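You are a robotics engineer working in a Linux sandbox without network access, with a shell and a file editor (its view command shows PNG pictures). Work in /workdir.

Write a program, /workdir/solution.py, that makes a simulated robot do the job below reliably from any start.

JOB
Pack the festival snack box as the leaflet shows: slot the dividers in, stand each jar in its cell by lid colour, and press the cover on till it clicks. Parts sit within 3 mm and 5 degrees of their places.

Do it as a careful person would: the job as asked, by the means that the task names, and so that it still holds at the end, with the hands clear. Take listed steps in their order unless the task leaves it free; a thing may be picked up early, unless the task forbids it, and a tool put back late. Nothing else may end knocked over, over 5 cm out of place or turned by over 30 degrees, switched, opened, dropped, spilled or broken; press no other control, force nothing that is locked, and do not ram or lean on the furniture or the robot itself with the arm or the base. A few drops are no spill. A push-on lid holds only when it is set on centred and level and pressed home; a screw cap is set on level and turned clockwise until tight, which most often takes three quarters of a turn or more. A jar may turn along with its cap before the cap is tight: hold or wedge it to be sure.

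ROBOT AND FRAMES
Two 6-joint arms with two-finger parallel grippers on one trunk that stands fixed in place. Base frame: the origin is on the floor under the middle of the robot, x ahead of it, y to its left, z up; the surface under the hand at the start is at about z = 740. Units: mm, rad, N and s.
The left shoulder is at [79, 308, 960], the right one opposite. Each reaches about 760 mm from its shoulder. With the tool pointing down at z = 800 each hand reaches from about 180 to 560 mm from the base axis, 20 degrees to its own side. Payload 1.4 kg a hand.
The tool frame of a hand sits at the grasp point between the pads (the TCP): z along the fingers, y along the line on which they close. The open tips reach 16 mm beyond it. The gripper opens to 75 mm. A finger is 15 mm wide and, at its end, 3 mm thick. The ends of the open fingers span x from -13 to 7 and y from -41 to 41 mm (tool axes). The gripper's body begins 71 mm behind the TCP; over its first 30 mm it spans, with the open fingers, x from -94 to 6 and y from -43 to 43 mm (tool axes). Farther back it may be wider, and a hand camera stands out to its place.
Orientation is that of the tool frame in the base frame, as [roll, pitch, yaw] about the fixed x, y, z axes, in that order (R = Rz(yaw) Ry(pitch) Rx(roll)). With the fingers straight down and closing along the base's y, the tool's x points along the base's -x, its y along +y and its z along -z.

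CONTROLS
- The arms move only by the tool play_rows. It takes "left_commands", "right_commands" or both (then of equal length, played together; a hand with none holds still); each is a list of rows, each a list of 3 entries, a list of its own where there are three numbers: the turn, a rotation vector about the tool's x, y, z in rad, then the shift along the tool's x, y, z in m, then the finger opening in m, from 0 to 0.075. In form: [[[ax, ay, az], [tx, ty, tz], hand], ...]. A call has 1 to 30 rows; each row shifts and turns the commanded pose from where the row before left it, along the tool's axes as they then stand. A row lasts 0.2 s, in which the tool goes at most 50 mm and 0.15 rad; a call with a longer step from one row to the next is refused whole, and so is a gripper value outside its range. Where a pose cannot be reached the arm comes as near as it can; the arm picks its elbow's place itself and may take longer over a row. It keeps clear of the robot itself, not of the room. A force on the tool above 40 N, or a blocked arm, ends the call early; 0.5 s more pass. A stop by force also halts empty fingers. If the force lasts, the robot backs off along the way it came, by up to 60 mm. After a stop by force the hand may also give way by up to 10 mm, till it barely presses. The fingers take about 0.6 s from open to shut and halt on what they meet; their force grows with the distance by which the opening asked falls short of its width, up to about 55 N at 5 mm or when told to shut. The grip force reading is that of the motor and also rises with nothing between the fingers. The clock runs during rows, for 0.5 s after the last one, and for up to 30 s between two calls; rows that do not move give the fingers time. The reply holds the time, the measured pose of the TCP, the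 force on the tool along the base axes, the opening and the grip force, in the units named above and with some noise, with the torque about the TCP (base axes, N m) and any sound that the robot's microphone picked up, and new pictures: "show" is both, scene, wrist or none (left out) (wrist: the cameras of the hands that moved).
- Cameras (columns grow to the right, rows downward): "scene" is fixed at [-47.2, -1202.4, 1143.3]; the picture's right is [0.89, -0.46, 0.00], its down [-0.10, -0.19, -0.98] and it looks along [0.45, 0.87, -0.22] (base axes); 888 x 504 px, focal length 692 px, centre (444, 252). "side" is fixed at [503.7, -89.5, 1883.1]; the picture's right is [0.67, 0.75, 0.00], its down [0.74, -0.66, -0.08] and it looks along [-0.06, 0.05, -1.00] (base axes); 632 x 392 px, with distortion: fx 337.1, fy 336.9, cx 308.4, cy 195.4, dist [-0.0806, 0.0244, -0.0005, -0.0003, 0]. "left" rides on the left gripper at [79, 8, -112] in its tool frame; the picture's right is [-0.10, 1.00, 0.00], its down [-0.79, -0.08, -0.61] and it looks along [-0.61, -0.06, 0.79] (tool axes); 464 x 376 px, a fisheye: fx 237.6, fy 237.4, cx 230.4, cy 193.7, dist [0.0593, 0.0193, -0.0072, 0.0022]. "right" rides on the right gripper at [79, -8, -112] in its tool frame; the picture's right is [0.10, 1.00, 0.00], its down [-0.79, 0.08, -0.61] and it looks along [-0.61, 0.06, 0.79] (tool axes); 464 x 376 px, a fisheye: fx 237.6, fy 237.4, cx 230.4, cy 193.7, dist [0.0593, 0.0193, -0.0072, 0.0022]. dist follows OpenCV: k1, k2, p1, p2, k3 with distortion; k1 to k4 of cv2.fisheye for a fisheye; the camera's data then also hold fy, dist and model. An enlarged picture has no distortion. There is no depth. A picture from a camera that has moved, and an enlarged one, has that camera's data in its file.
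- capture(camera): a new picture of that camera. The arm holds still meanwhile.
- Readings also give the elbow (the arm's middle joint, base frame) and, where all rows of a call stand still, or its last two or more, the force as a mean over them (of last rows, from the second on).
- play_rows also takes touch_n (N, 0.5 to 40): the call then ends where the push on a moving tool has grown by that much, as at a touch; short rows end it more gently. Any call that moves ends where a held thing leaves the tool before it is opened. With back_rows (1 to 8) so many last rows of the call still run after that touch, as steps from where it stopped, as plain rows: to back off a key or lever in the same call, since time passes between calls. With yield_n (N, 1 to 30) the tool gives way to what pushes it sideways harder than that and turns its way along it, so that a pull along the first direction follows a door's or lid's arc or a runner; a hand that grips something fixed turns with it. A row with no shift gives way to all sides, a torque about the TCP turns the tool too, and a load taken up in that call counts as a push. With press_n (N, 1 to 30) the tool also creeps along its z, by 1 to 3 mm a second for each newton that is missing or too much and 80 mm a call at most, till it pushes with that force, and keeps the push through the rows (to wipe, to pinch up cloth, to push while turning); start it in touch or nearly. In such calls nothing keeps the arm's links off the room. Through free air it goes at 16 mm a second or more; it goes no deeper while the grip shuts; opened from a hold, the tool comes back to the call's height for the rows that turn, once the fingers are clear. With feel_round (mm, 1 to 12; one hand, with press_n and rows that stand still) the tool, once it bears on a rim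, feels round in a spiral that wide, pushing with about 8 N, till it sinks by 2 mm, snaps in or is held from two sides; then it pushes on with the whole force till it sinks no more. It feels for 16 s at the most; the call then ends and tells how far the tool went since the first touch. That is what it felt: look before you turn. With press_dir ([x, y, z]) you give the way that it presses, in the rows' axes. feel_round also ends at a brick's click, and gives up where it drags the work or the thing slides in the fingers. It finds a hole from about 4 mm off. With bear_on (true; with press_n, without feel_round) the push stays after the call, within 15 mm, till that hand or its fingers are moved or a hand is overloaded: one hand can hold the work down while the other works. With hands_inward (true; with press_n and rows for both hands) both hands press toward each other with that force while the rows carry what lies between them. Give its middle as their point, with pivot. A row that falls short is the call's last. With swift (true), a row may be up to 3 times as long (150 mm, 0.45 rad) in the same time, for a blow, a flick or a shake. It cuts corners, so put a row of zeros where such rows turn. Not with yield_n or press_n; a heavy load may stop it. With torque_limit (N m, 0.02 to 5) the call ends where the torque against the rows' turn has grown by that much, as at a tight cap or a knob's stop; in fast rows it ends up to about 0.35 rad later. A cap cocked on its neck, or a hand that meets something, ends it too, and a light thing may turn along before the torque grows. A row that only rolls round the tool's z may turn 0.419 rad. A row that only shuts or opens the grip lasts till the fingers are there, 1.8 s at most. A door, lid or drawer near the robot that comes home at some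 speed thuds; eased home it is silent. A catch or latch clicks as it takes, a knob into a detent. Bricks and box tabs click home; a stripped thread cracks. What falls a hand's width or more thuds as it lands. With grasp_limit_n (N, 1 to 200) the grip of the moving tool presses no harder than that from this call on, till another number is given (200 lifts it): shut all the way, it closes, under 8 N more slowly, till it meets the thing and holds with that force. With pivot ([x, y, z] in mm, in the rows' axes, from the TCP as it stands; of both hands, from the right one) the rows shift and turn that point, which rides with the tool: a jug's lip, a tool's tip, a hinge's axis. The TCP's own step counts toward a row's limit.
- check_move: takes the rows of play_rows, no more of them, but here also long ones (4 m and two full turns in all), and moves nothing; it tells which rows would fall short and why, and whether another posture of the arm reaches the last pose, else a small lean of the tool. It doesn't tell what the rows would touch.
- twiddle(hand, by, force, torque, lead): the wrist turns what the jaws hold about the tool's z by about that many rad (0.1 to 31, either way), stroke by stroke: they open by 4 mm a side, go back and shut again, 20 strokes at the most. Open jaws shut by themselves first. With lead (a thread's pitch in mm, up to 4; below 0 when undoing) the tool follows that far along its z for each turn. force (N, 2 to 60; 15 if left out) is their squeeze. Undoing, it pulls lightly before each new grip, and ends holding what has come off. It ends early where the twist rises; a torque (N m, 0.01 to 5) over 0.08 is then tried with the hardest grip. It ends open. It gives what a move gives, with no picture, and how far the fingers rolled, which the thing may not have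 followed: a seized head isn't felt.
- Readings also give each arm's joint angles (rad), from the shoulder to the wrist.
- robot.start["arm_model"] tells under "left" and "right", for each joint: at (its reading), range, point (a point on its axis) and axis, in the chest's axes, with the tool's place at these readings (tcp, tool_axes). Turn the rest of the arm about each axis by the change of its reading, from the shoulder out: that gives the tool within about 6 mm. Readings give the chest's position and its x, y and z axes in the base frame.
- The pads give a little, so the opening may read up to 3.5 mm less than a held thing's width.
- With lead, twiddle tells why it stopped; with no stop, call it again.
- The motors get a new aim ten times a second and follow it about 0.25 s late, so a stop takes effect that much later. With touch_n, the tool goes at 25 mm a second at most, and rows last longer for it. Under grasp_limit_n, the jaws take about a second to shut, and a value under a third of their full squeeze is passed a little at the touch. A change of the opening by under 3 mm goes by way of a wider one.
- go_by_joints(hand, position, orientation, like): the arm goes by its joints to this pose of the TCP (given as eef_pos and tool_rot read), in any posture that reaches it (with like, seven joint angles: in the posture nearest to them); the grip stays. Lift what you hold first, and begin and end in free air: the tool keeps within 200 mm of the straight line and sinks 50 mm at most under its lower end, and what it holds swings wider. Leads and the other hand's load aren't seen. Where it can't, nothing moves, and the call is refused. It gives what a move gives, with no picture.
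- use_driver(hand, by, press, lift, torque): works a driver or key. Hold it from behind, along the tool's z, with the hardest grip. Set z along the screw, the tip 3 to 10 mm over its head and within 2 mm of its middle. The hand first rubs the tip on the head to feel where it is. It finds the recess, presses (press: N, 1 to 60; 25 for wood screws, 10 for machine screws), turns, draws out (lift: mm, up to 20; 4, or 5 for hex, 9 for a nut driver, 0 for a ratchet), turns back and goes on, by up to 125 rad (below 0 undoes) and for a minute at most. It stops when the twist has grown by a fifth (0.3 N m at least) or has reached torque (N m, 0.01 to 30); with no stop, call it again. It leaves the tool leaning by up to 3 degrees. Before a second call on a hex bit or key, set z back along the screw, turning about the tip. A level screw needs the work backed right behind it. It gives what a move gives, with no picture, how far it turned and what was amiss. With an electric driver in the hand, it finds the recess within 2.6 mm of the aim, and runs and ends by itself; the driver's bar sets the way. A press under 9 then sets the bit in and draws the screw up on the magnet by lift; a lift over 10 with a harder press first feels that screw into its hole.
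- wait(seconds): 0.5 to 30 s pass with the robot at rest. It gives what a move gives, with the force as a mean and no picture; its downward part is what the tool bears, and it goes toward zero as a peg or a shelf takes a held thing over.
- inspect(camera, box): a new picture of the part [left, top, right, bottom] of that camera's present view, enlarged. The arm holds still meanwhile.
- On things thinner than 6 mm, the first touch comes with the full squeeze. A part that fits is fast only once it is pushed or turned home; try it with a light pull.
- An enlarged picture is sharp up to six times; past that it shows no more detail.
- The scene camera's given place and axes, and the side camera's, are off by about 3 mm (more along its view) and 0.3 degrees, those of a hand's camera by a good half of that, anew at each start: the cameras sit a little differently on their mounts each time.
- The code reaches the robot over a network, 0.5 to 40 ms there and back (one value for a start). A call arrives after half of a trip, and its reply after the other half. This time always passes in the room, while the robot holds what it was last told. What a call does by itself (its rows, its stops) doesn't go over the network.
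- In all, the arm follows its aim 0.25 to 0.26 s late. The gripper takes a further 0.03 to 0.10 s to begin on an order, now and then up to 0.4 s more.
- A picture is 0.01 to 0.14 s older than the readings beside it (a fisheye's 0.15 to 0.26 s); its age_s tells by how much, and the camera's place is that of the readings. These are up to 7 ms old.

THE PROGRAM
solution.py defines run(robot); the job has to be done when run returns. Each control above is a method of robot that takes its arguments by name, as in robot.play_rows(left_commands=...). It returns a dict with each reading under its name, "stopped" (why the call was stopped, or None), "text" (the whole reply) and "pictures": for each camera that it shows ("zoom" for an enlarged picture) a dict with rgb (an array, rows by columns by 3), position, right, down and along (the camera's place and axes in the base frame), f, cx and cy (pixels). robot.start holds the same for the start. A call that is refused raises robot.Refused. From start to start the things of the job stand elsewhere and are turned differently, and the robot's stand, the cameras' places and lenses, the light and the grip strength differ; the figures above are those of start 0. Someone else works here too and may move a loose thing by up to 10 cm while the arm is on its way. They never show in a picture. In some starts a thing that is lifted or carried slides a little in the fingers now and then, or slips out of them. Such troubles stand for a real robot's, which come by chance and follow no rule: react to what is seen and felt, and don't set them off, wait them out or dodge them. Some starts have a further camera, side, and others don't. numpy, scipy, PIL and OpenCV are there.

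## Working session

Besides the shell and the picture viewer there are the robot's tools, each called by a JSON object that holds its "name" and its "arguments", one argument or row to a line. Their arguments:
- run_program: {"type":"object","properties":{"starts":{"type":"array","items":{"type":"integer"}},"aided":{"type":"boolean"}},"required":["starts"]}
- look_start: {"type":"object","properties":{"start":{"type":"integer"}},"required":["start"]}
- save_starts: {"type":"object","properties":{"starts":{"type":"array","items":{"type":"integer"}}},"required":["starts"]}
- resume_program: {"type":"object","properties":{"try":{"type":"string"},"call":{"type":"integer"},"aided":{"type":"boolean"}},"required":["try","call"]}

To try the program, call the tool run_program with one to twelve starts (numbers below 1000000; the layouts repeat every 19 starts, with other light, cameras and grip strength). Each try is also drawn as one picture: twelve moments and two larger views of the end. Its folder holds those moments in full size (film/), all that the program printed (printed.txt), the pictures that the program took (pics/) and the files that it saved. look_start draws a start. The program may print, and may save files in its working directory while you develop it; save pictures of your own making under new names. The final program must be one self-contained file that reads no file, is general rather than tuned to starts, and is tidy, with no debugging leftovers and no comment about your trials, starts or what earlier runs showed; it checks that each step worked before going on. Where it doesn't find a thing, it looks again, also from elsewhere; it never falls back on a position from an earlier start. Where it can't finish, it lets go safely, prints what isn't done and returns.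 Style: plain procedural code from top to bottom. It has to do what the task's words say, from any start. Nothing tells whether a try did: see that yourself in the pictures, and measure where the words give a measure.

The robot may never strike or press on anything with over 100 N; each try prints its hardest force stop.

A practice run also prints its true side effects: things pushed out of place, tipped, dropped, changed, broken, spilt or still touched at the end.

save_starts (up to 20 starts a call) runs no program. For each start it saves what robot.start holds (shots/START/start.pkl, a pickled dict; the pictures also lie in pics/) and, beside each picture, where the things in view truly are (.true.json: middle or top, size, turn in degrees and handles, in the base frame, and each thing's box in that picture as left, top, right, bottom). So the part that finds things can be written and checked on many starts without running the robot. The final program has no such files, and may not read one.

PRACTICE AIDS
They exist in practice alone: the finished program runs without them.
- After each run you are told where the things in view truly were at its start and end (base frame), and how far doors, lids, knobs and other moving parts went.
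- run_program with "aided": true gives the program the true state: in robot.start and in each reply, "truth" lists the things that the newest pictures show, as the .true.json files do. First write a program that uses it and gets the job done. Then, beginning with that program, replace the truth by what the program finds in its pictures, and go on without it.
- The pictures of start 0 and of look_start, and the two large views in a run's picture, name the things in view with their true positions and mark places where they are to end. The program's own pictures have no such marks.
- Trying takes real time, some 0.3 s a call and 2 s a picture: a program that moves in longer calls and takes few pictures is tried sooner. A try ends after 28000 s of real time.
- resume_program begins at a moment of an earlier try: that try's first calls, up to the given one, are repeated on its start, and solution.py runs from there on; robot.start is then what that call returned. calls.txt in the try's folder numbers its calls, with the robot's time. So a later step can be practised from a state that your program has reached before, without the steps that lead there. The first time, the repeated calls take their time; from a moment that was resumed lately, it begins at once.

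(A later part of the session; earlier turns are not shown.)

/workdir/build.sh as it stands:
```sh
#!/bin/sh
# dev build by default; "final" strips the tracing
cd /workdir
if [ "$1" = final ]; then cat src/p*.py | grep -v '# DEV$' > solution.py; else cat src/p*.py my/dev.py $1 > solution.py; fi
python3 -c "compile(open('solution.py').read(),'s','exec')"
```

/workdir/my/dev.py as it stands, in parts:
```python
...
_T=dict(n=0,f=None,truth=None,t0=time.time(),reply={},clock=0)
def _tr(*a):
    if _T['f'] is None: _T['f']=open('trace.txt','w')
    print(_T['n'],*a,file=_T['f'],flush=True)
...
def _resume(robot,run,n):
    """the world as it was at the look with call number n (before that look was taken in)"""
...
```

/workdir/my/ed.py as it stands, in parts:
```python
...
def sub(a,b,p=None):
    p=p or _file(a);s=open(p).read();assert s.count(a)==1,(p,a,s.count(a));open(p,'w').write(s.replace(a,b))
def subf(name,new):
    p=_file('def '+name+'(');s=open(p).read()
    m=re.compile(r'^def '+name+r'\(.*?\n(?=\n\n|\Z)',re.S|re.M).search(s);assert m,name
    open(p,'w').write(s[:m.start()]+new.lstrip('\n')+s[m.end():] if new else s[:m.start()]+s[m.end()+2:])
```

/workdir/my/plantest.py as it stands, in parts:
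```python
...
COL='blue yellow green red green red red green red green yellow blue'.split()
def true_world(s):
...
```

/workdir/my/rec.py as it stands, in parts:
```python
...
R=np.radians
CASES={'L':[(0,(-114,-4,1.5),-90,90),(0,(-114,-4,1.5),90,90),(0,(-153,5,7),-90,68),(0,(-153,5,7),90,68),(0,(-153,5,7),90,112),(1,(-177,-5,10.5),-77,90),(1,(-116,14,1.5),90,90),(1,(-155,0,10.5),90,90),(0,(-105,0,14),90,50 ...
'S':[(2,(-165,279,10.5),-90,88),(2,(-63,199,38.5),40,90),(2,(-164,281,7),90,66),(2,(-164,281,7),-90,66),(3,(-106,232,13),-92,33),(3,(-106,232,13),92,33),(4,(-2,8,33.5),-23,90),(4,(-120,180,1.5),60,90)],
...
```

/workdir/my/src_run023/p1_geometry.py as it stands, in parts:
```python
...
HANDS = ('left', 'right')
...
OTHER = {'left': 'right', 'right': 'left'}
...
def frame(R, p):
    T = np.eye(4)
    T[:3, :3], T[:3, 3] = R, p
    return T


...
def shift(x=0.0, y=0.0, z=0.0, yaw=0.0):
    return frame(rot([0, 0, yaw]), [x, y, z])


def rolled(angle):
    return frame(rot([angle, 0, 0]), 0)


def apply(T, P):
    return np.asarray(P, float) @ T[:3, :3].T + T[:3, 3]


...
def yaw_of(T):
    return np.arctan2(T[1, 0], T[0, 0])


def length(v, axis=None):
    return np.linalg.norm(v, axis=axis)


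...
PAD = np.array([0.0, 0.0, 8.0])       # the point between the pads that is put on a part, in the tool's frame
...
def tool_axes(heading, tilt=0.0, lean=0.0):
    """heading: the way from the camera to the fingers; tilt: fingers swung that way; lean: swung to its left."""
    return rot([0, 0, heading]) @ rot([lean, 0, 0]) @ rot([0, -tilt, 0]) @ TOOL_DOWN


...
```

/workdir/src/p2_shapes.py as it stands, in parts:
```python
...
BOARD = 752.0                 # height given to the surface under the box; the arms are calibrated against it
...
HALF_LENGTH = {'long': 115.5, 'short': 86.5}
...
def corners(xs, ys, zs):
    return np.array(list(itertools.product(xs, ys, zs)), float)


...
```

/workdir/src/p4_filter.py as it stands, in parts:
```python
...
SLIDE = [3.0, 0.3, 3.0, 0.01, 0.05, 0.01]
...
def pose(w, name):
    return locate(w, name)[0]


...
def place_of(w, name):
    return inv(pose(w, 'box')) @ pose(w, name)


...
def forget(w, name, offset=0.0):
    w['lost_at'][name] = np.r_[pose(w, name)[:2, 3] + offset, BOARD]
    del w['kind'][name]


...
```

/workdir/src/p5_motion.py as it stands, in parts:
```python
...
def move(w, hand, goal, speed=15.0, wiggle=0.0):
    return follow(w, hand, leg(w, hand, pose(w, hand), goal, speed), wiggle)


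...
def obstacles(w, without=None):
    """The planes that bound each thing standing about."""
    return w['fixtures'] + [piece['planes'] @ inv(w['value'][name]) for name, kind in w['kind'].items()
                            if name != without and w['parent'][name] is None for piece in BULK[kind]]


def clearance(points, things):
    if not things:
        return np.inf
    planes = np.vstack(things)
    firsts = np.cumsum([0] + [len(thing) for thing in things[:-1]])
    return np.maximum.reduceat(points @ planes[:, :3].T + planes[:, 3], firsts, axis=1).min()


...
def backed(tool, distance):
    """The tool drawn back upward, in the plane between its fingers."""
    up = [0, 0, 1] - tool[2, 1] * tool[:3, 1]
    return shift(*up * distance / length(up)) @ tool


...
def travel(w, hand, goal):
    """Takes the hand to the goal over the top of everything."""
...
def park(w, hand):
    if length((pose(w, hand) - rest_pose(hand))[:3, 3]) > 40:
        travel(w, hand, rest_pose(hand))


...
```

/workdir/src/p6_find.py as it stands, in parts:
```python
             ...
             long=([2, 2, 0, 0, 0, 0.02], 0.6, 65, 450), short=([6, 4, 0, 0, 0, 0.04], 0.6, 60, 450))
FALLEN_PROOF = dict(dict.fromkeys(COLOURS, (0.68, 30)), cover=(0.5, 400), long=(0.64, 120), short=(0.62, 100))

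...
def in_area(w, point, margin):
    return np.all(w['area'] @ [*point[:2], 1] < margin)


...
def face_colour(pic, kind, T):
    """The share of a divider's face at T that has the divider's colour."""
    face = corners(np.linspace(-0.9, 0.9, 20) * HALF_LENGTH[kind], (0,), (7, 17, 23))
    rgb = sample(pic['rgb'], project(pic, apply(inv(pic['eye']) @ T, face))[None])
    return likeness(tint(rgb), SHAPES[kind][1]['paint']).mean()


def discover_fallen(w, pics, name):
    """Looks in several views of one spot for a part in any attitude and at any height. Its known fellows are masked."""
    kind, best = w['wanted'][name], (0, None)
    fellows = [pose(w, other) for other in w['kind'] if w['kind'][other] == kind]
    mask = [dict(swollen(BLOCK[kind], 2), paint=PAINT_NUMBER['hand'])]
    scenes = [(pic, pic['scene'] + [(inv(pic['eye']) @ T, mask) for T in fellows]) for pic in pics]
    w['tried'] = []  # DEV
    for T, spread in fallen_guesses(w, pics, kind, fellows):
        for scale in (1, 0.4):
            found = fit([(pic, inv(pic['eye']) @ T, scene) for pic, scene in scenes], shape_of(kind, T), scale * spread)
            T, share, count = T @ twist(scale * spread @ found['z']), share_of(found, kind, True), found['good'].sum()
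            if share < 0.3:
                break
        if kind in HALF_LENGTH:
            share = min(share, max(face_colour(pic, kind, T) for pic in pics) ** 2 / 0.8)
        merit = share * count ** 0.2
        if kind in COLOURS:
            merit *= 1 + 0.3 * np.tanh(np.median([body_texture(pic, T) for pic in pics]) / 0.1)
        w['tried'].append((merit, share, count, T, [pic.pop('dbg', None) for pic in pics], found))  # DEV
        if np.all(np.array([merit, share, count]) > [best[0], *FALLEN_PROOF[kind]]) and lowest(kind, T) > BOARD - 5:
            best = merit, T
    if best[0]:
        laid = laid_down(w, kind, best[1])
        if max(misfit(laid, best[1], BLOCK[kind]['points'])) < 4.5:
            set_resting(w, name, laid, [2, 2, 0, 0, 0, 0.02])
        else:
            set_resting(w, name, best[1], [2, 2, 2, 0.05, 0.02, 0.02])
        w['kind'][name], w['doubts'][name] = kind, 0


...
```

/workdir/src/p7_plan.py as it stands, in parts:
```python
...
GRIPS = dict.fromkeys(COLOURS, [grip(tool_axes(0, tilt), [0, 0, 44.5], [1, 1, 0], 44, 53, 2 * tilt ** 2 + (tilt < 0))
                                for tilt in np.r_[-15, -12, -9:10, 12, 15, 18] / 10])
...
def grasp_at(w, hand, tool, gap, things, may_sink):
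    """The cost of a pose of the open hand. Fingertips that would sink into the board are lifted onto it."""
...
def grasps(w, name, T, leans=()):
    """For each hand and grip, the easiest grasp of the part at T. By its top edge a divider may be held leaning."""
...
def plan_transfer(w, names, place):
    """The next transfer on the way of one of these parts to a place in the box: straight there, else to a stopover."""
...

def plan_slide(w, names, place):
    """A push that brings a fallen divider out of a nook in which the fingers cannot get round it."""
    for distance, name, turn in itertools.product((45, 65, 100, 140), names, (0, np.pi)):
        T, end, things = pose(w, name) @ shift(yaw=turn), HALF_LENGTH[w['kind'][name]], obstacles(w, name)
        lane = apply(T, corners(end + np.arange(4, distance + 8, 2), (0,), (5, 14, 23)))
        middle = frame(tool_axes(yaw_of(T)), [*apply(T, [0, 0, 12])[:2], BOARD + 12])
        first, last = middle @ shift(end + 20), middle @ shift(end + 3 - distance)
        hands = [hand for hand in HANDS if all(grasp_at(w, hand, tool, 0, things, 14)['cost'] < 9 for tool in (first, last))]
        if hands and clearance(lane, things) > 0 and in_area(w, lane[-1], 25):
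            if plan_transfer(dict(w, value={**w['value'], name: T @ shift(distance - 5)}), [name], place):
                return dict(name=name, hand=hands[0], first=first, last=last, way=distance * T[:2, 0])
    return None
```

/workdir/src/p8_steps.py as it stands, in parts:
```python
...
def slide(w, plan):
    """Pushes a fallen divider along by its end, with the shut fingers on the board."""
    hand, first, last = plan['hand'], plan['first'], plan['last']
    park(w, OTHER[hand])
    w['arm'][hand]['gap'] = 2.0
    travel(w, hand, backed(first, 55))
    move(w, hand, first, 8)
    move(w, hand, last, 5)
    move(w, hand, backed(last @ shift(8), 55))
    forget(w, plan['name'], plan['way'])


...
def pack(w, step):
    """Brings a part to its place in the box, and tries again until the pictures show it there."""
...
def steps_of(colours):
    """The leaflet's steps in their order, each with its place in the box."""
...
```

```bash
cd /workdir && cat my/fall.py; cat my/plantest.py; cat my/ed.py; cat my/dbg.py
```

```text
exec(open('/workdir/my/dbg.py').read())
def cases():
    for r in sorted(glob.glob('runs/*/drops.pkl')): yield from drops(r.split('/')[1])
    for r,ns,c,o,tl in (('013_start3',(45,47,49),[314,5,759],[467,0,752],68),('016_start8',(152,154,156),[353,46,753],[467,50,752],90),('025_start24',(88,90,92),[588,210,790],[567,150,752],0),('025_start24',(94,96,98),[392,150,766],[567,150,752],0),('025_start24',(130,132,134),[392,150,766],[567,150,752],0),('026_start19',(96,98,100),[455,-60,753],[567,0,752],90),('026_start31',(74,76,78),[404,-11,753],[517,50,752],90),('026_start24',(81,83,85),[455,150,753],[567,150,752],90),('026_start24',(110,112,114),[455,89,753],[567,150,752],90),('026_start24',(138,140,142),[455,28,753],[567,150,752],90)):
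        yield dict(run=r,ns=ns,snaps=[s for s in snaps(r) if s['n'] in ns],name='long 0',kind='long',origin=np.array(o),true=dict(centre=c,yaw=-90,tilt=tl))
def prep(d):
    pics=[]
    for s in d['snaps']:
        w,pic=load(s);measure_all(w,pic)
        for n in pic['missed']-pic['seen']:
            if w['kind'][n] in COLOURS: del w['kind'][n]
        pic['eye']=pose(w,pic['camera'])@pic['turn'];pic['scene']=scene_of(w,pic);pics.append(pic)
    w.setdefault('area',np.zeros((0,3)));w['wanted'][d['name']]=d['kind'];w['kind'].pop(d['name'],None)
    return w,pics
def desc(w,k,T): return f"{apply(inv(pose(w,'box'))@T,[0,0,26 if k in COLOURS else 14]).round()} y{np.degrees(yaw_of(T)):.0f} t{np.degrees(np.arccos(min(T[2,2],1))):.0f}"
if __name__=='__main__':
  ims=[]
  for i,d in enumerate(cases()):
    if not (d['kind'] in sys.argv[1:] or str(i) in sys.argv[1:]): continue
    w,pics=prep(d);t0=time.time();discover_fallen(w,pics,d['name']);R=sorted([t for t in w['tried'] if lowest(d['kind'],t[3])>BOARD-5],key=lambda t:-t[0]);t=d['true'];k=d['kind']
    print(i,d['run'][4:],k,'TRUE',t and f"{np.array(t['centre'])-d['origin']} y{t['yaw']:.0f} t{t['tilt']}",round(time.time()-t0),'s',end=' ')
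    shown=[]
    for m,sh,c,T,dbg,f in R:
        z=f['marks'][:,2];ac=(z>1)&(z<27)&(abs(z-14)>.1)
        if len(shown)<3 and all(length((T-U)[:3,3])>6 for U in shown): shown.append(T);print(f"| {m:.2f} {sh:.2f}/{c} c{max(face_colour(p,k,T) for p in pics) if k in HALF_LENGTH else 0:.2f} a{f['good'][ac].sum()}/{ac.sum()} {desc(w,k,T)}",end=' ')
    print('=>',d['name'] in w['kind'] and desc(w,k,pose(w,d['name'])),flush=True)
    for j,pic in enumerate(pics): pic['fits']=[('',True,0,R[0][4][j])] if R else [];ims.append(draw(pic,str(i),1.1))
  if sys.argv[1].isdigit(): mont(ims,3)
exec(open('/workdir/my/dbg.py').read())
COL='blue yellow green red green red red green red green yellow blue'.split()
def true_world(s):
    start=pickle.load(open(f'shots/{s}/start.pkl','rb'))
    w=new_world(types.SimpleNamespace(start=start));tr={}
    for f in glob.glob(f'shots/{s}/**/*.true.json',recursive=True):
        J=json.load(open(f));J=J if isinstance(J,list) else J['things']
        for t in J:
            if t['name'] in KIND: tr[tuple(t['centre'])]=t
    X0=min(k[0] for k,t in tr.items() if t['name']=='long divider')+175;Y0=[k[1] for k,t in tr.items() if t['name']=='long divider'][0]
    for n,k,T in [('box','box',shift(X0,Y0,BOARD)),('cover 1','cover',shift(X0+13,Y0+290,BOARD))]+[(f"{KIND[t['name']]} {i}",KIND[t['name']],shift(c[0],c[1],BOARD,np.pi/2)) for i,(c,t) in enumerate(tr.items())]:
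        set_state(w,n,T,[0]*6);w['kind'][n]=k
    note_fixtures(w)
    return w
def descr(w,h,T):
    return f"h{np.degrees(np.arctan2(-T[0,1],T[1,1])):.0f}/t{np.degrees(np.arcsin(-T[2,0])):.0f}/l{np.degrees(np.arcsin(T[2,1])):.0f}/e{np.degrees(joints_for(w,h,T)[2]):.0f}"
def sim(w,names,place,long=False):
    out=''
    for _ in range(5):
        p=plan_transfer(w,names,place)
        if p is None and w['kind'][names[0]] in HALF_LENGTH and (p:=plan_slide(w,names,place)):
            w['value'][p['name']]=shift(*p['way'])@w['value'][p['name']];out+=f" slide {p['hand'][0]}{p['way'].round()}";continue
        if p is None: return out+'-NONE',None
        out+=f" {p['hand'][0]}{p['cost']:.1f}"+(f"[{descr(w,p['hand'],p['take']['tool'])} {descr(w,p['hand'],p['put']['tool'])} x{apply(p['grip']['tool'],PAD)[0]:.0f} to{p['put']['place'][:3,3].round()}]" if long else '')
        w['value'][p['name']]=pose(w,'box')@p['put']['place']
        if p['put']['last']: return out,p['name']
    return out+'-LOOP',None
if __name__=='__main__':
  for s in map(int,sys.argv[1:]):
    w=true_world(s);t0=time.time();out=[]
    for st in steps_of(COL):
        names=[n for n in w['kind'] if w['kind'][n]==st['kind'] and n not in w['packed']]
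        if not names: continue
        o,n=sim(w,names,st['place']);out.append(st['kind'][:2]+o)
        if n: w['packed'][n]=st
    print(s,pose(w,'box')[:2,3],round(time.time()-t0),'|'.join(out))
import re,glob
def _file(a):
    fs=[f for f in sorted(glob.glob('/workdir/src/p*.py')) if a in open(f).read()];assert len(fs)==1,(a,fs);return fs[0]
def sub(a,b,p=None):
    p=p or _file(a);s=open(p).read();assert s.count(a)==1,(p,a,s.count(a));open(p,'w').write(s.replace(a,b))
def subf(name,new):
    p=_file('def '+name+'(');s=open(p).read()
    m=re.compile(r'^def '+name+r'\(.*?\n(?=\n\n|\Z)',re.S|re.M).search(s);assert m,name
    open(p,'w').write(s[:m.start()]+new.lstrip('\n')+s[m.end():] if new else s[:m.start()]+s[m.end()+2:])
import sys,pickle,time,glob,types,copy,os,json
for _f in sorted(glob.glob('/workdir/src/p*.py')): exec(compile(open(_f).read(),_f,'exec'))
np.set_printoptions(precision=2,suppress=True,linewidth=180)
def draw(pic,txt='',sc=1):
    im=np.ascontiguousarray(pic['rgb'][:,:,::-1].astype(np.uint8))
    if sc!=1: im=cv2.resize(im,None,fx=sc,fy=sc,interpolation=cv2.INTER_CUBIC)
    for name,seen,f,d in pic.get('fits',[]):
        if d is None: continue
        for p,g in zip(*d[:2]): cv2.circle(im,tuple(np.rint(((p+.5)*sc-.5)*16).astype(int)),14,((255,255,0) if seen else (0,0,0)) if g else (255,0,255),-1,cv2.LINE_AA,4)
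    cv2.putText(im,txt,(3,im.shape[0]-8),0,.5,(255,255,255),1)
    return im
def mont(ims,cols=4,out='/workdir/my/a.png',sc=1):
    ims=list(ims);h=max(i.shape[0] for i in ims);W=max(i.shape[1] for i in ims)
    ims=[np.pad(i,((0,h-i.shape[0]),(0,W-i.shape[1]),(0,0))) for i in ims]
    while len(ims)%cols: ims.append(ims[0]*0)
    M=np.vstack([np.hstack(ims[i:i+cols]) for i in range(0,len(ims),cols)])
    cv2.imwrite(out,cv2.resize(M,None,fx=sc,fy=sc,interpolation=cv2.INTER_AREA))
KIND={'long divider':'long','short divider':'short','boondi jar':'blue','laddu jar':'yellow','murukku jar':'green','chegodi jar':'red'}
def snaps(run):
    run=glob.glob(f'/workdir/runs/{run}')[0];start=pickle.load(open(run+'/start.pkl','rb'))
    files=sorted(glob.glob(run+'/pics/*_zoom.png'),key=lambda f:int(os.path.basename(f).split('_')[0]))
    with open(run+'/snaps.pkl','rb') as f:
        for file in files:
            try: s=pickle.load(f)
            except EOFError: return
            s['run']=run;s['file']=file;s['start']=start;yield s
def load(s):
    w=pickle.loads(s['w']);w['robot']=types.SimpleNamespace(start=s['start'])
    f=s['file']
    return w,picture_of(w,s['hand'],dict(s['shot'],rgb=cv2.imread(f)[:,:,::-1]))
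def pk(f):
    out=[]
    with open(f,'rb') as h:
        while True:
            try: out.append(pickle.load(h))
            except EOFError: return out
def drops(run):
    S={s['n']:s for s in snaps(run)}
    for d in pk(f'/workdir/runs/{run}/drops.pkl'):
        d['snaps']=[S[n] for n in d['ns']];d['run']=run
        if not d['ns']: print('no view',run,d['name']);continue
        tr0=d['snaps'][0]['start']['truth'];d['origin']=np.array(min(t['centre'] for t in tr0 if 'long' in t['name']))+[175,0,-14]
        old=[t['centre'] for n,s in S.items() if n<d['ns'][0] for t in s['truth'] if 'centre' in t]+[t['centre'] for t in tr0 if 'centre' in t]
        new=[t for s in d['snaps'] for t in s['truth'] if KIND.get(t['name'])==d['kind'] and min(length(np.array(old)-t['centre'],1))>2.5]
        d['true']=new[-1] if new else None
        yield d
```

```bash
cd /workdir && cat > /tmp/e.py <<'E'
exec(open('/workdir/my/ed.py').read())
subf('face_colour','')
sub("""        if kind in HALF_LENGTH:
            share = min(share, max(face_colour(pic, kind, T) for pic in pics) ** 2 / 0.8)
""","")
sub("long=(0.64, 120)","long=(0.71, 120)")
subf('plan_slide','''
def plan_slide(w, names, place):
    """A push that brings a fallen divider out of a nook in which the fingers cannot get round it."""
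    for distance, name, turn in itertools.product((45, 65, 100, 140), names, (0, np.pi)):
        T, end, things = pose(w, name) @ shift(yaw=turn), HALF_LENGTH[w['kind'][name]], obstacles(w, name)
        lane = apply(T, corners(end + np.arange(4, distance + 8, 2), (0,), (5, 14, 23)))
        if (clearance(lane, things) < 0 or not in_area(w, lane[-1], 25)
                or not plan_transfer(dict(w, value={**w['value'], name: T @ shift(distance - 5)}), [name], place)):
            continue
        for heading, hand in itertools.product((0, np.pi), HANDS):
            first, last = (frame(tool_axes(yaw_of(T) + heading), [*apply(T, [x, 0, 12])[:2], BOARD + 12])
                           for x in (-end - 20, -end - 3 + distance))
            if all(grasp_at(w, hand, tool, 0, things, 14)['cost'] < 9 for tool in (first, last)):
                return dict(name=name, hand=hand, first=first, last=last, way=distance * T[:2, 0])
    return None
''')
sub("move(w, hand, backed(last @ shift(8), 55))","move(w, hand, backed(shift(*-8 * plan['way'] / length(plan['way'])) @ last, 55))")
sub(" c{max(face_colour(p,k,T) for p in pics) if k in HALF_LENGTH else 0:.2f}","",'/workdir/my/fall.py')
E
python3 /tmp/e.py; (python3 my/rec.py L 1 16 > /tmp/r1.txt &  python3 my/rec.py L 18 10 > /tmp/r2.txt; wait); cat /tmp/r1.txt /tmp/r2.txt | sed -E 's/\[h[^]]*\]\]//g'
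```

```text
1 long (-114, -4, 1.5) -90 90 5 s  .-NONE
1 long (-114, -4, 1.5) 90 90 4 s  .-NONE
1 long (-153, 5, 7) -90 68 2 s  l21.6 l16.1
1 long (-153, 5, 7) 90 68 4 s  l30.0 l22.4 l15.6
1 long (-153, 5, 7) 90 112 2 s  l21.4 l16.1
1 long (-177, -5, 10.5) -77 90 1 s  l22.4 l15.6
1 long (-116, 14, 1.5) 90 90 5 s -NONE
1 long (-155, 0, 10.5) 90 90 1 s  l20.6 l16.1
1 long (-105, 0, 14) 90 50 6 s  .-NONE
1 long (-105, 0, 14) -90 50 6 s  .-NONE
1 long (-60, 0, 34.5) 80 90 1 s  l26.5 l21.9
1 long (-40, 0, 5.5) 90 90 1 s  l26.5 l21.9
1 long (-171, 0, 23) 90 0 0 s  l0.7
1 long (-200, 0, 1.5) 90 90 2 s  l20.6 l16.1
16 long (-114, -4, 1.5) -90 90 15 s  .-NONE
16 long (-114, -4, 1.5) 90 90 7 s  slide l[ -0 -45.] l32.2 l16.2
16 long (-153, 5, 7) -90 68 2 s  l23.7 l16.2
16 long (-153, 5, 7) 90 68 2 s  l29.1 l16.2
16 long (-153, 5, 7) 90 112 2 s  l21.4 l16.1
16 long (-177, -5, 10.5) -77 90 1 s  l22.9 l16.2
16 long (-116, 14, 1.5) 90 90 6 s  slide l[ -0 -45.] l36.6 l16.2
16 long (-155, 0, 10.5) 90 90 1 s  l20.6 l16.1
16 long (-105, 0, 14) 90 50 17 s  slide l[ -0 -65.] slide l[ -0 -65.] r24.5
16 long (-105, 0, 14) -90 50 14 s  slide l[ 0 -65.] slide l[ 0 -65.] l19.2
16 long (-60, 0, 34.5) 80 90 1 s  l27.8 l23.2
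16 long (-40, 0, 5.5) 90 90 1 s  l27.8 l23.2
16 long (-171, 0, 23) 90 0 0 s  l1.1
16 long (-200, 0, 1.5) 90 90 1 s  l20.6 l16.1
18 long (-114, -4, 1.5) -90 90 20 s  .-NONE
18 long (-114, -4, 1.5) 90 90 7 s  slide l[ -0 -45.] l28.5 l15.5
18 long (-153, 5, 7) -90 68 2 s  l22.8 l15.5
18 long (-153, 5, 7) 90 68 5 s  l30.0 l22.4 l15.6
18 long (-153, 5, 7) 90 112 2 s  l21.0 l15.8
18 long (-177, -5, 10.5) -77 90 2 s  l22.3 l15.6
18 long (-116, 14, 1.5) 90 90 6 s  slide l[ -0 -45.] l28.8 l15.5
18 long (-155, 0, 10.5) 90 90 1 s  l20.3 l15.8
18 long (-105, 0, 14) 90 50 8 s  slide l[ -0 -65.] r30.7
18 long (-105, 0, 14) -90 50 8 s  slide l[ 0 -65.] r32.3
18 long (-60, 0, 34.5) 80 90 1 s  l20.6 l16.0
18 long (-40, 0, 5.5) 90 90 1 s  l20.5 l16.0
18 long (-171, 0, 23) 90 0 0 s  l0.5
18 long (-200, 0, 1.5) 90 90 1 s  l20.3 l15.8
10 long (-114, -4, 1.5) -90 90 6 s  .-NONE
10 long (-114, -4, 1.5) 90 90 5 s  .-NONE
10 long (-153, 5, 7) -90 68 2 s  l22.8 l15.5
10 long (-153, 5, 7) 90 68 2 s  l22.9 l15.7
10 long (-153, 5, 7) 90 112 2 s  l20.9 l15.7
10 long (-177, -5, 10.5) -77 90 2 s  l22.3 l15.6
10 long (-116, 14, 1.5) 90 90 1 s  l34.5 l15.6
10 long (-155, 0, 10.5) 90 90 1 s  l20.2 l15.7
10 long (-105, 0, 14) 90 50 7 s  .-NONE
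10 long (-105, 0, 14) -90 50 6 s  .-NONE
10 long (-60, 0, 34.5) 80 90 1 s  l20.3 l15.7
10 long (-40, 0, 5.5) 90 90 1 s  l20.2 l15.7
10 long (-171, 0, 23) 90 0 0 s  l0.4
10 long (-200, 0, 1.5) 90 90 1 s  l20.2 l15.7
```

```bash
cd /workdir && cat > /tmp/t.py <<'E'
import sys;_a=sys.argv[1:];__name__='x'
exec(open('/workdir/my/plantest.py').read())
R=np.radians
for s,yaw in ((1,-90),(10,90),(18,-90)):
    w=true_world(s);n=sorted([n for n in w['kind'] if w['kind'][n]=='long'],key=lambda n:-pose(w,n)[0,3])[0]
    print(s,[(k[:2],place_of(w,m)[:2,3].round().tolist()) for m,k in w['kind'].items()])
    w['value'][n]=pose(w,'box')@shift(-114,-4,1.5,R(yaw))@rolled(R(90))@shift(z=-14);place=steps_of(COL)[1]['place']
    for distance,turn in itertools.product((45,65,100,140),(0,np.pi)):
        T,end,things=pose(w,n)@shift(yaw=turn),115.5,obstacles(w,n)
        lane = apply(T, corners(end + np.arange(4, distance + 8, 2), (0,), (5, 14, 23)))
        w2=dict(w,value={**w['value'],n:T@shift(distance-5)})
        g=grasps(w2,n,T@shift(distance-5),(.2,.4,.6,.75))
        print((distance*T[:2,0]).round(),round(clearance(lane,things),1),in_area(w,lane[-1],25),len(g),sorted({(h[0],int(round(apply(GRIPS['long'][k]['tool'],PAD)[0]))) for h,k in g}),bool(plan_transfer(w2,[n],place)))
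E
python3 /tmp/t.py
```

```text
1 [('bo', [0.0, 0.0]), ('co', [13.0, 290.0]), ('lo', [-175.0, 0.0]), ('lo', [-137.0, 0.0]), ('sh', [-185.0, 280.0]), ('sh', [-150.0, 280.0]), ('sh', [-115.0, 280.0]), ('bl', [-55.0, -325.0]), ('ye', [35.0, -175.0]), ('gr', [-145.0, -250.0]), ('re', [100.0, -266.0]), ('gr', [-84.0, -158.0]), ('re', [-157.0, -417.0]), ('re', [97.0, -192.0]), ('gr', [-55.0, -400.0]), ('re', [-145.0, -175.0]), ('gr', [45.0, -351.0]), ('ye', [-126.0, -324.0])]
[  0. -45.] -0.9 True 0 [] False
[-0. 45.] 14.0 True 7 [('l', 92), ('l', 106)] True
[  0. -65.] -0.9 True 0 [] False
[-0. 65.] 10.0 True 16 [('l', 74), ('l', 92), ('l', 106)] True
[   0. -100.] -0.9 True 0 [] False
[ -0. 100.] -0.5 True 18 [('l', 74), ('l', 92), ('l', 106)] True
[   0. -140.] -0.9 True 0 [] False
[ -0. 140.] -1.5 True 16 [('l', 20), ('l', 74), ('l', 92), ('l', 106)] True
10 [('bo', [0.0, 0.0]), ('co', [13.0, 290.0]), ('lo', [-175.0, 0.0]), ('lo', [-137.0, 0.0]), ('sh', [-185.0, 280.0]), ('sh', [-150.0, 280.0]), ('sh', [-115.0, 280.0]), ('bl', [-55.0, -325.0]), ('ye', [123.0, -191.0]), ('gr', [-145.0, -250.0]), ('re', [120.0, -304.0]), ('gr', [-55.0, -175.0]), ('re', [-133.0, -437.0]), ('re', [30.0, -209.0]), ('gr', [-55.0, -400.0]), ('re', [-119.0, -164.0]), ('gr', [23.0, -376.0]), ('ye', [-120.0, -333.0])]
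[ 0. 45.] 14.0 True 7 [('l', -106), ('l', -92)] True
[ -0. -45.] -1.5 True 2 [('l', 74), ('r', 92)] True
[ 0. 65.] 10.0 True 16 [('l', -106), ('l', -92), ('l', -74)] True
[ -0. -65.] -1.5 True 0 [] False
[  0. 100.] -0.5 True 17 [('l', -106), ('l', -92), ('l', -74)] True
[  -0. -100.] -1.5 True 5 [('l', 20), ('l', 92), ('l', 106), ('r', 106)] True
[  0. 140.] -1.5 True 15 [('l', -106), ('l', -92), ('l', -74), ('l', -20)] True
[  -0. -140.] -1.5 True 3 [('l', -20), ('l', 74), ('r', 74)] True
18 [('bo', [0.0, 0.0]), ('co', [13.0, 290.0]), ('lo', [-175.0, 0.0]), ('lo', [-137.0, 0.0]), ('sh', [-185.0, 280.0]), ('sh', [-150.0, 280.0]), ('sh', [-115.0, 280.0]), ('bl', [-63.0, -318.0]), ('ye', [29.0, -216.0]), ('gr', [-145.0, -250.0]), ('re', [65.0, -327.0]), ('gr', [-55.0, -175.0]), ('re', [-132.0, -389.0]), ('re', [119.0, -239.0]), ('gr', [-55.0, -400.0]), ('re', [-145.0, -175.0]), ('gr', [11.0, -436.0]), ('ye', [-146.0, -314.0])]
[  0. -45.] 0.7 True 2 [('l', -74), ('r', -92)] False
[-0. 45.] 14.0 True 7 [('l', 92), ('l', 106)] True
[  0. -65.] 0.1 True 0 [] False
[-0. 65.] 10.0 True 16 [('l', 74), ('l', 92), ('l', 106)] True
[   0. -100.] 0.1 True 1 [('l', -20)] False
[ -0. 100.] -0.5 True 18 [('l', 74), ('l', 92), ('l', 106)] True
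[   0. -140.] 0.1 True 1 [('l', 20)] False
[ -0. 140.] -1.5 True 15 [('l', 20), ('l', 74), ('l', 92), ('l', 106)] True
```

```bash
cd /workdir && cat > /tmp/e.py <<'E'
exec(open('/workdir/my/ed.py').read())
sub("itertools.product((0, np.pi), HANDS):\n            first","itertools.product((0, 0.5, -0.5, 1, -1, np.pi), HANDS):\n            first")
sub("for x in (-end - 20, -end - 3 + distance))","for x in (-end - 16, -end - 3 + distance))")
E
python3 /tmp/e.py; sed -i "s/^CASES={'L'/CASES={'C':[(i,(-114,y,1.5),a,90) for i,y in ((0,-4),(1,14),(1,-15)) for a in (90,-90)],'L'/" my/rec.py; (python3 my/rec.py C 0 1 16 3 4 > /tmp/r1.txt &  python3 my/rec.py C 18 10 6 7 12 > /tmp/r2.txt; wait); cat /tmp/r1.txt /tmp/r2.txt | sed -E 's/\[h[^]]*\]\]//g'
```

```text
0 long (-114, -4, 1.5) 90 90 6 s  slide r[ 0 45.] l32.3 l20.7
0 long (-114, -4, 1.5) -90 90 7 s  slide r[-0 45.] l32.9 r19.5
0 long (-114, 14, 1.5) 90 90 3 s  l48.1 l30.9 l20.7
0 long (-114, 14, 1.5) -90 90 3 s  l49.1 l31.9 r19.5
0 long (-114, -15, 1.5) 90 90 5 s  slide r[ 0 45.] l35.3 l20.7
0 long (-114, -15, 1.5) -90 90 7 s  slide r[-0 45.] l35.8 r19.5
1 long (-114, -4, 1.5) 90 90 5 s  slide l[ 0 45.] l28.2 l15.6
1 long (-114, -4, 1.5) -90 90 5 s  .-NONE
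1 long (-114, 14, 1.5) 90 90 4 s  slide l[ 0 45.] l24.3 l16.8
1 long (-114, 14, 1.5) -90 90 3 s  l42.1 l22.4 l15.6
1 long (-114, -15, 1.5) 90 90 4 s -NONE
1 long (-114, -15, 1.5) -90 90 5 s -NONE
16 long (-114, -4, 1.5) 90 90 5 s  slide r[ 0 45.] l28.4 l16.7
16 long (-114, -4, 1.5) -90 90 7 s  slide r[-0 45.] l29.1 l16.2
16 long (-114, 14, 1.5) 90 90 5 s  slide l[ 0 45.] l24.1 l16.7
16 long (-114, 14, 1.5) -90 90 5 s  l45.6 l28.5 l16.6
16 long (-114, -15, 1.5) 90 90 5 s  l47.3 l28.5 l16.6
16 long (-114, -15, 1.5) -90 90 8 s  slide r[-0 45.] l32.1 l16.2
3 long (-114, -4, 1.5) 90 90 5 s  slide r[ 0 45.] l27.9 l16.2
3 long (-114, -4, 1.5) -90 90 7 s  slide r[-0 45.] l28.2 l15.5
3 long (-114, 14, 1.5) 90 90 3 s  l39.0 l20.4 l16.0
3 long (-114, 14, 1.5) -90 90 1 s  l38.0 r19.5
3 long (-114, -15, 1.5) 90 90 1 s  l33.5 l16.0
3 long (-114, -15, 1.5) -90 90 7 s  slide r[-0 45.] l31.2 l15.5
4 long (-114, -4, 1.5) 90 90 5 s  slide r[ 0 45.] l27.9 l16.2
4 long (-114, -4, 1.5) -90 90 7 s  slide r[-0 45.] l25.2 l15.9
4 long (-114, 14, 1.5) 90 90 1 s  l37.5 l15.5
4 long (-114, 14, 1.5) -90 90 1 s  l33.7 l17.4
4 long (-114, -15, 1.5) 90 90 1 s  l33.4 l15.9
4 long (-114, -15, 1.5) -90 90 7 s  slide r[-0 45.] l28.9 l17.4
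18 long (-114, -4, 1.5) 90 90 5 s  slide r[ 0 45.] l28.1 l15.5
18 long (-114, -4, 1.5) -90 90 7 s  slide r[-0 45.] l28.6 l15.6
18 long (-114, 14, 1.5) 90 90 5 s  slide l[ 0 45.] l24.0 l16.5
18 long (-114, 14, 1.5) -90 90 3 s  l40.8 l22.4 l15.6
18 long (-114, -15, 1.5) 90 90 3 s  l46.8 l28.1 l15.6
18 long (-114, -15, 1.5) -90 90 7 s  slide r[-0 45.] l31.6 l15.6
10 long (-114, -4, 1.5) 90 90 6 s  slide r[ 0 45.] l28.1 l15.5
10 long (-114, -4, 1.5) -90 90 5 s  slide r[-0 45.] l28.2 l15.5
10 long (-114, 14, 1.5) 90 90 2 s  l37.5 l15.6
10 long (-114, 14, 1.5) -90 90 1 s  l33.3 l15.5
10 long (-114, -15, 1.5) 90 90 1 s  l33.0 l15.5
10 long (-114, -15, 1.5) -90 90 5 s -NONE
6 long (-114, -4, 1.5) 90 90 5 s  slide r[ 0 45.] l28.9 l17.2
6 long (-114, -4, 1.5) -90 90 7 s  slide r[-0 45.] l30.8 l17.9
6 long (-114, 14, 1.5) 90 90 4 s  l44.8 l26.3 l19.4
6 long (-114, 14, 1.5) -90 90 4 s  l47.5 l30.3 l17.9
6 long (-114, -15, 1.5) 90 90 4 s  l53.4 l30.3 l17.9
6 long (-114, -15, 1.5) -90 90 10 s  slide r[-0 45.] l33.7 l17.9
7 long (-114, -4, 1.5) 90 90 6 s  slide l[ 0 45.] l28.1 l15.5
7 long (-114, -4, 1.5) -90 90 5 s  slide l[ 0 -45.] l32.8 l16.5
7 long (-114, 14, 1.5) 90 90 5 s  slide l[ 0 45.] l24.8 l17.2
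7 long (-114, 14, 1.5) -90 90 3 s  l40.7 l22.4 l15.6
7 long (-114, -15, 1.5) 90 90 3 s  l40.6 l22.4 l15.6
7 long (-114, -15, 1.5) -90 90 6 s  slide l[-0 45.] l31.6 l15.6
12 long (-114, -4, 1.5) 90 90 5 s  slide r[ 0 45.] l27.9 l16.3
12 long (-114, -4, 1.5) -90 90 10 s  slide r[-0 45.] l28.4 l15.5
12 long (-114, 14, 1.5) 90 90 4 s  l40.9 l22.4 l16.1
12 long (-114, 14, 1.5) -90 90 1 s  l39.7 r22.5
12 long (-114, -15, 1.5) 90 90 1 s  l33.6 l16.1
12 long (-114, -15, 1.5) -90 90 7 s  slide r[-0 45.] l30.0 l16.1
```

```bash
cd /workdir && cat > /tmp/x.py <<'E'
_COL='blue yellow green red green red red green red green yellow blue'.split()
def slide(w, plan):
    hand,name=plan['hand'],plan['name'];T=pose(w,name);hand='left'
    first=frame(tool_axes(-np.pi/2),[*apply(T,[29,0,14])[:2],BOARD+13]);last=shift(*plan['way'])@first
    _tr('== SLIDE',plan['way'],first[:3,3])
    park(w, OTHER[hand])
    w['arm'][hand]['gap'] = 2.0
    travel(w, hand, backed(first, 55))
    move(w, hand, first, 8)
    move(w, hand, last, 5)
    move(w, hand, backed(last, 55))
    forget(w, plan['name'], plan['way'])
def _run(robot):
    w=_resume(robot,'026_start24',81);_T['origin']=np.array([567,150,752]);_T['most']=3
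    pack(w,steps_of(_COL)[1])
E
./build.sh /tmp/x.py; grep -nE "^(7[0-9]|8[0-3]) " runs/026_start24/trace.txt | cut -c1-170
```

```text
75:70 look r box:0.86/373 long1:0.90/174 | at [29.  -0.3 18. ] tilt[-0.1  0.1] off[ 0.  -0.2  0. ] E[0.  0.7 0. ]
76:70 PUT long 1 True off (np.float64(0.2), array([ 0. , -0.2,  0. ]))
77:70 ==== PACK long [-29.   0.] box [566.4 161.4] 2.14
78:70 == TAKE long 0 left [429. 177. 780.] cost 0.6 lean 0 0 tilt 6 heading -88 t 207.6
79:71 move r 23 [ 190. -500.  980.] err [0.8 1.3 0. ] [ 0.1 -0.2 -0.1] F [ 1. -1.  1.] w 74.9
80:72 move l 18 [429. 177. 835.] err [-0.6 -1.6 -1. ] [-0.1 -0.1 -0.1] F [0. 0. 0.] w 74.9
81:73 look l box:0.78/96 long0:0.76/116 | at [-136.7   -0.1   14. ] tilt[0. 0.] E[ 0.3 -0.1  0. ]
82:74 move l 8 [429. 177. 780.] err [-0.   0.1  1.5] [-0.  0.  0.] F [-1. -0.  2.] w 19.8
83:75 look l box:0.78/99 long0:0.62/164 | at [-136.8   -0.1   14. ] tilt[0. 0.] E[ 0.2 -0.1  0. ]
84:76 gap 0.0 1.8 53.0 moved [-0.4  0.2 -0.1]
85:77 DROPPING in row 8
86:77 STOP dev drop
87:77 HEARD thud
88:79 FORGET long 0 [429.7 156.2 752. ]
89:80 move l 16 [416. 153. 915.] err [ 1.1  1.4 -1.8] [ 0.2 -0.3  0.1] F [ 3. -1.  1.] w 74.9
90:81 discover [] rejected [] 0.0
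91:81 look l box:0.73/294
92:82 move l 11 [377. 129. 904.] err [-0.5  0.  -0.7] [0.  0.  0.2] F [ 3. -1.  0.] w 74.9
93:83 discover [] rejected [] 0.0
94:83 look l box:0.67/236 long1!:0.34/56
```

{"name": "resume_program", "arguments": {
  "try": "026_start24",
  "call": 81,
  "aided": true
}}

```text
start 24: the program ran to its end; ended at 928 s after 142 calls; force stops 0; side effects: none; picture: runs/027_start24/film.png
truly, at the start (base frame, mm): long divider middle [392.0, 150.0, 766.0], turned -90.0 degrees; long divider middle [430.0, 150.0, 766.0], turned -90.0 degrees; short divider middle [382.0, 430.0, 766.0], turned -90.0 degrees; short divider middle [417.0, 430.0, 766.0], turned -90.0 degrees; short divider middle [452.0, 430.0, 766.0], turned -90.0 degrees; boondi jar middle [512.0, -175.0, 778.0], turned -90.0 degrees; laddu jar middle [688.0, -50.0, 778.0], turned -77.0 degrees; murukku jar middle [422.0, -100.0, 778.0], turned -90.0 degrees; chegodi jar middle [602.0, -175.0, 778.0], turned -90.0 degrees; murukku jar middle [531.0, -31.0, 778.0], turned 10.0 degrees; chegodi jar middle [409.0, -267.0, 778.0], turned -163.0 degrees; chegodi jar middle [693.0, -138.0, 778.0], turned -102.0 degrees; murukku jar middle [512.0, -250.0, 778.0], turned -90.0 degrees; chegodi jar middle [422.0, -25.0, 778.0], turned -90.0 degrees; murukku jar middle [624.0, -269.0, 778.0], turned -167.0 degrees; laddu jar middle [445.0, -163.0, 778.0], turned 176.0 degrees
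truly, at the end (base frame, mm): long divider middle [597.0, 149.0, 770.0], turned -90.0 degrees; long divider middle [501.0, 535.0, 790.0], turned 65.0 degrees; short divider middle [382.0, 430.0, 766.0], turned -90.0 degrees; short divider middle [417.0, 430.0, 766.0], turned -90.0 degrees; short divider middle [452.0, 430.0, 766.0], turned -90.0 degrees; boondi jar middle [512.0, -175.0, 778.0], turned -90.0 degrees; laddu jar middle [688.0, -50.0, 778.0], turned -77.0 degrees; murukku jar middle [422.0, -100.0, 778.0], turned -90.0 degrees; chegodi jar middle [602.0, -175.0, 778.0], turned -90.0 degrees; murukku jar middle [531.0, -31.0, 778.0], turned 10.0 degrees; chegodi jar middle [409.0, -267.0, 778.0], turned -163.0 degrees; chegodi jar middle [693.0, -138.0, 778.0], turned -102.0 degrees; murukku jar middle [512.0, -250.0, 778.0], turned -90.0 degrees; chegodi jar middle [422.0, -25.0, 778.0], turned -90.0 degrees; murukku jar middle [624.0, -269.0, 778.0], turned -167.0 degrees; laddu jar middle [445.0, -163.0, 778.0], turned 176.0 degrees
```

```bash
cd /workdir && grep -vE "discover" runs/027_start24/trace.txt | cut -c1-190 | head -70
```

```text
81 ==== PACK long [-29.   0.] box [566.4 161.4] 2.14
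82 move l 3 [416. 153. 915.] err [-0.3  0.3 -1.5] [-0.2  0.1  0.1] F [ 0.  0. -1.] w 74.9
83 look l box:0.74/295
84 move l 11 [377. 129. 904.] err [ 0.4  0.  -0.6] [-0.2  0.3 -0.1] F [ 2. -1.  0.] w 74.9
85 look l box:0.67/239 long1!:0.36/58
86 move l 19 [394. 204. 904.] err [-0.  -0.1 -0.7] [-0.4  0.   0.4] F [ 2. -2.  1.] w 74.9
87 look l box:0.79/238 cover17!:0.39/18
87 FALLEN long 0 [-126.8   -0.9    1.5][-69.3  69.3 -69.3] [(0.97, 335, [-127.0, -1.0, 1.0]), (0.97, 335, [-127.0, -1.0, 1.0])] 35
87 PLAN ['long 0'] None 2.2
87 == SLIDE [  1.7 -45. ] [454.8 127.3 765. ]
88 move l 16 [455. 127. 820.] err [ 1.6 -2.2 -0.1] [-0.3 -0.2  0.2] F [-0.  1.  1.] w 2.5
89 move l 13 [455. 127. 765.] err [ 0.2 -1.4  2.6] [-0.3 -0.3 -0.1] F [-0. -2.  4.] w 2.5
90 move l 16 [456.  82. 765.] err [1.4 5.6 2.9] [ 1.  -0.7  0.1] F [-4.  3.  1.] w 2.5
91 move l 8 [456.  82. 820.] err [-0.8  0.6 -3.1] [0.1 0.1 0.1] F [-0.  0. -2.] w 2.5
91 FORGET long 0 [441.4 110.8 752. ]
92 move l 21 [428. 108. 915.] err [-2.3 -0.6 -1.7] [ 0.   0.8 -0.2] F [ 4. -2.  1.] w 74.9
93 look l box:0.71/320
94 move l 11 [386.  89. 904.] err [-0.4 -0.2  0.1] [ 0.   0.2 -0.2] F [ 2. -2.  0.] w 74.9
95 look l box:0.75/263 long1!:0.45/49
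96 move l 19 [410. 161. 904.] err [ 0.7 -0.7 -0.5] [-0.3 -0.   0.2] F [ 2. -1.  0.] w 74.9
97 look l box:0.82/207
97 FALLEN long 0 [-126.9   -3.5    1.5][-69.3  69.3 -69.3] [(0.96, 339, [-127.0, -3.0, 1.0]), (0.96, 339, [-127.0, -3.0, 1.0])] 29
97 PLAN ['long 0'] None 2.0
97 PLAN ['long 0'] None 2.0
97 == SLIDE [-1.6 45. ] [454.8 124.7 765. ]
98 move l 15 [455. 125. 820.] err [0.6 0.2 0. ] [-0.1 -0.3  0.2] F [1. 1. 1.] w 1.8
99 move l 13 [455. 125. 765.] err [ 0.8 -0.4  2.7] [-0.1 -0.2 -0.1] F [1. 0. 5.] w 1.8
100 move l 16 [453. 170. 765.] err [ 5.1 -6.1  3.1] [-1.4 -1.1  0.1] F [ 4. -2.  0.] w 1.8
101 move l 8 [453. 170. 820.] err [-1.1  1.1 -2.2] [0.  0.3 0. ] F [-1.  0. -1.] w 1.8
101 FORGET long 0 [438.1 198.1 752. ]
102 move l 24 [425. 193. 915.] err [0.2 0.1 0.5] [ 0.2 -0.  -0. ] F [-0. -1. -0.] w 74.9
103 look l box:0.76/221
104 move l 11 [388. 166. 904.] err [-0.1  0.6 -0.9] [-0.   0.2  0.2] F [ 2. -0.  0.] w 74.9
105 look l box:0.77/335 long1!:0.41/51
106 move l 19 [398. 242. 904.] err [-0.6 -0.2  0.2] [ 0.  -0.2  0.4] F [ 2. -2.  0.] w 74.9
107 look l box:0.76/257
107 FALLEN long 0 [-126.7   -0.5    1.5][-69.3  69.3 -69.3] [(0.97, 329, [-127.0, -0.0, 1.0]), (0.97, 329, [-127.0, -0.0, 1.0])] 28
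107 PLAN ['long 0'] None 2.1
107 == SLIDE [  1.6 -45. ] [454.9 127.7 765. ]
108 move l 17 [455. 128. 820.] err [-0.8 -0.2 -0.3] [0.  0.2 0.3] F [-1.  0.  0.] w 2.9
109 move l 13 [455. 128. 765.] err [ 0.8 -1.7  2.4] [-0.1 -0.1  0.2] F [ 0. -0.  4.] w 2.9
110 move l 16 [457.  83. 765.] err [1.8 5.7 2.6] [ 1.5 -0.7  0.3] F [-3.  3.  1.] w 2.9
111 move l 8 [457.  83. 820.] err [-0.2  1.4 -3.2] [0.5 0.1 0.1] F [ 1.  0. -1.] w 2.9
111 FORGET long 0 [441.5 111.2 752. ]
112 move l 21 [428. 109. 915.] err [-3.9  1.1 -0.6] [ 0.3  0.9 -0.1] F [ 4. -3.  0.] w 74.9
113 look l box:0.67/326
114 move l 11 [386.  89. 904.] err [ 0.7 -0.  -0.5] [-0.2 -0.2  0. ] F [ 3. -1. -0.] w 74.9
115 look l box:0.69/266
116 move l 19 [410. 162. 904.] err [ 0.6 -0.5  0. ] [-0.2 -0.2  0.4] F [ 3. -2.  0.] w 74.9
117 look l box:0.83/207 green12!:0.58/38
117 FALLEN long 0 [-126.9   -4.2    1.5][-69.3  69.3 -69.3] [(0.97, 344, [-127.0, -4.0, 1.0]), (0.97, 344, [-127.0, -4.0, 1.0])] 29
117 PLAN ['long 0'] None 2.0
117 PLAN ['long 0'] None 2.1
117 == SLIDE [-1.7 45. ] [454.9 123.9 765. ]
118 move l 15 [455. 124. 820.] err [ 0.4 -2.1  0.7] [-0.  -0.5  0.1] F [-0.  0.  0.] w 2.9
119 move l 13 [455. 124. 765.] err [-0.3 -1.5  2.1] [-0.1 -0.3  0.1] F [-2. -2.  4.] w 2.9
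120 move l 16 [453. 169. 765.] err [  3.6 -10.2   2.7] [-2.5 -0.7 -0.1] F [ 2. -2.  2.] w 2.9
121 move l 8 [453. 169. 820.] err [-1.3  1.3 -0.6] [0.2 0.  0.1] F [-0.  0. -2.] w 2.9
121 FORGET long 0 [438.1 197.4 752. ]
122 move l 24 [425. 192. 915.] err [-0.2  0.2 -0. ] [-0.1  0.  -0.1] F [-1. -1. -1.] w 74.9
123 look l box:0.76/223
124 move l 11 [388. 165. 904.] err [ 0.4 -0.3 -0.8] [0.2 0.2 0.3] F [ 3. -1. -0.] w 74.9
125 look l box:0.78/334 long1!:0.38/52
126 move l 19 [398. 241. 904.] err [ 0.3 -1.  -0.1] [0.1 0.1 0.4] F [ 3. -1.  0.] w 74.9
127 look l box:0.76/258 green12!:0.50/16
127 FALLEN long 0 [-126.6   -0.6    1.5][-69.3  69.3 -69.3] [(0.97, 329, [-127.0, -1.0, 1.0]), (0.97, 329, [-127.0, -1.0, 1.0])] 34
127 PLAN ['long 0'] None 2.0
127 == SLIDE [  1.7 -45. ] [455.  127.6 765. ]
128 move l 17 [455. 128. 820.] err [-0.9 -0.8 -1.3] [ 0.3 -0.   0.1] F [0. 0. 1.] w 1.1
129 move l 13 [455. 128. 765.] err [2.  0.4 2.3] [-0.1 -0.3 -0. ] F [-0. -2.  6.] w 1.1
```

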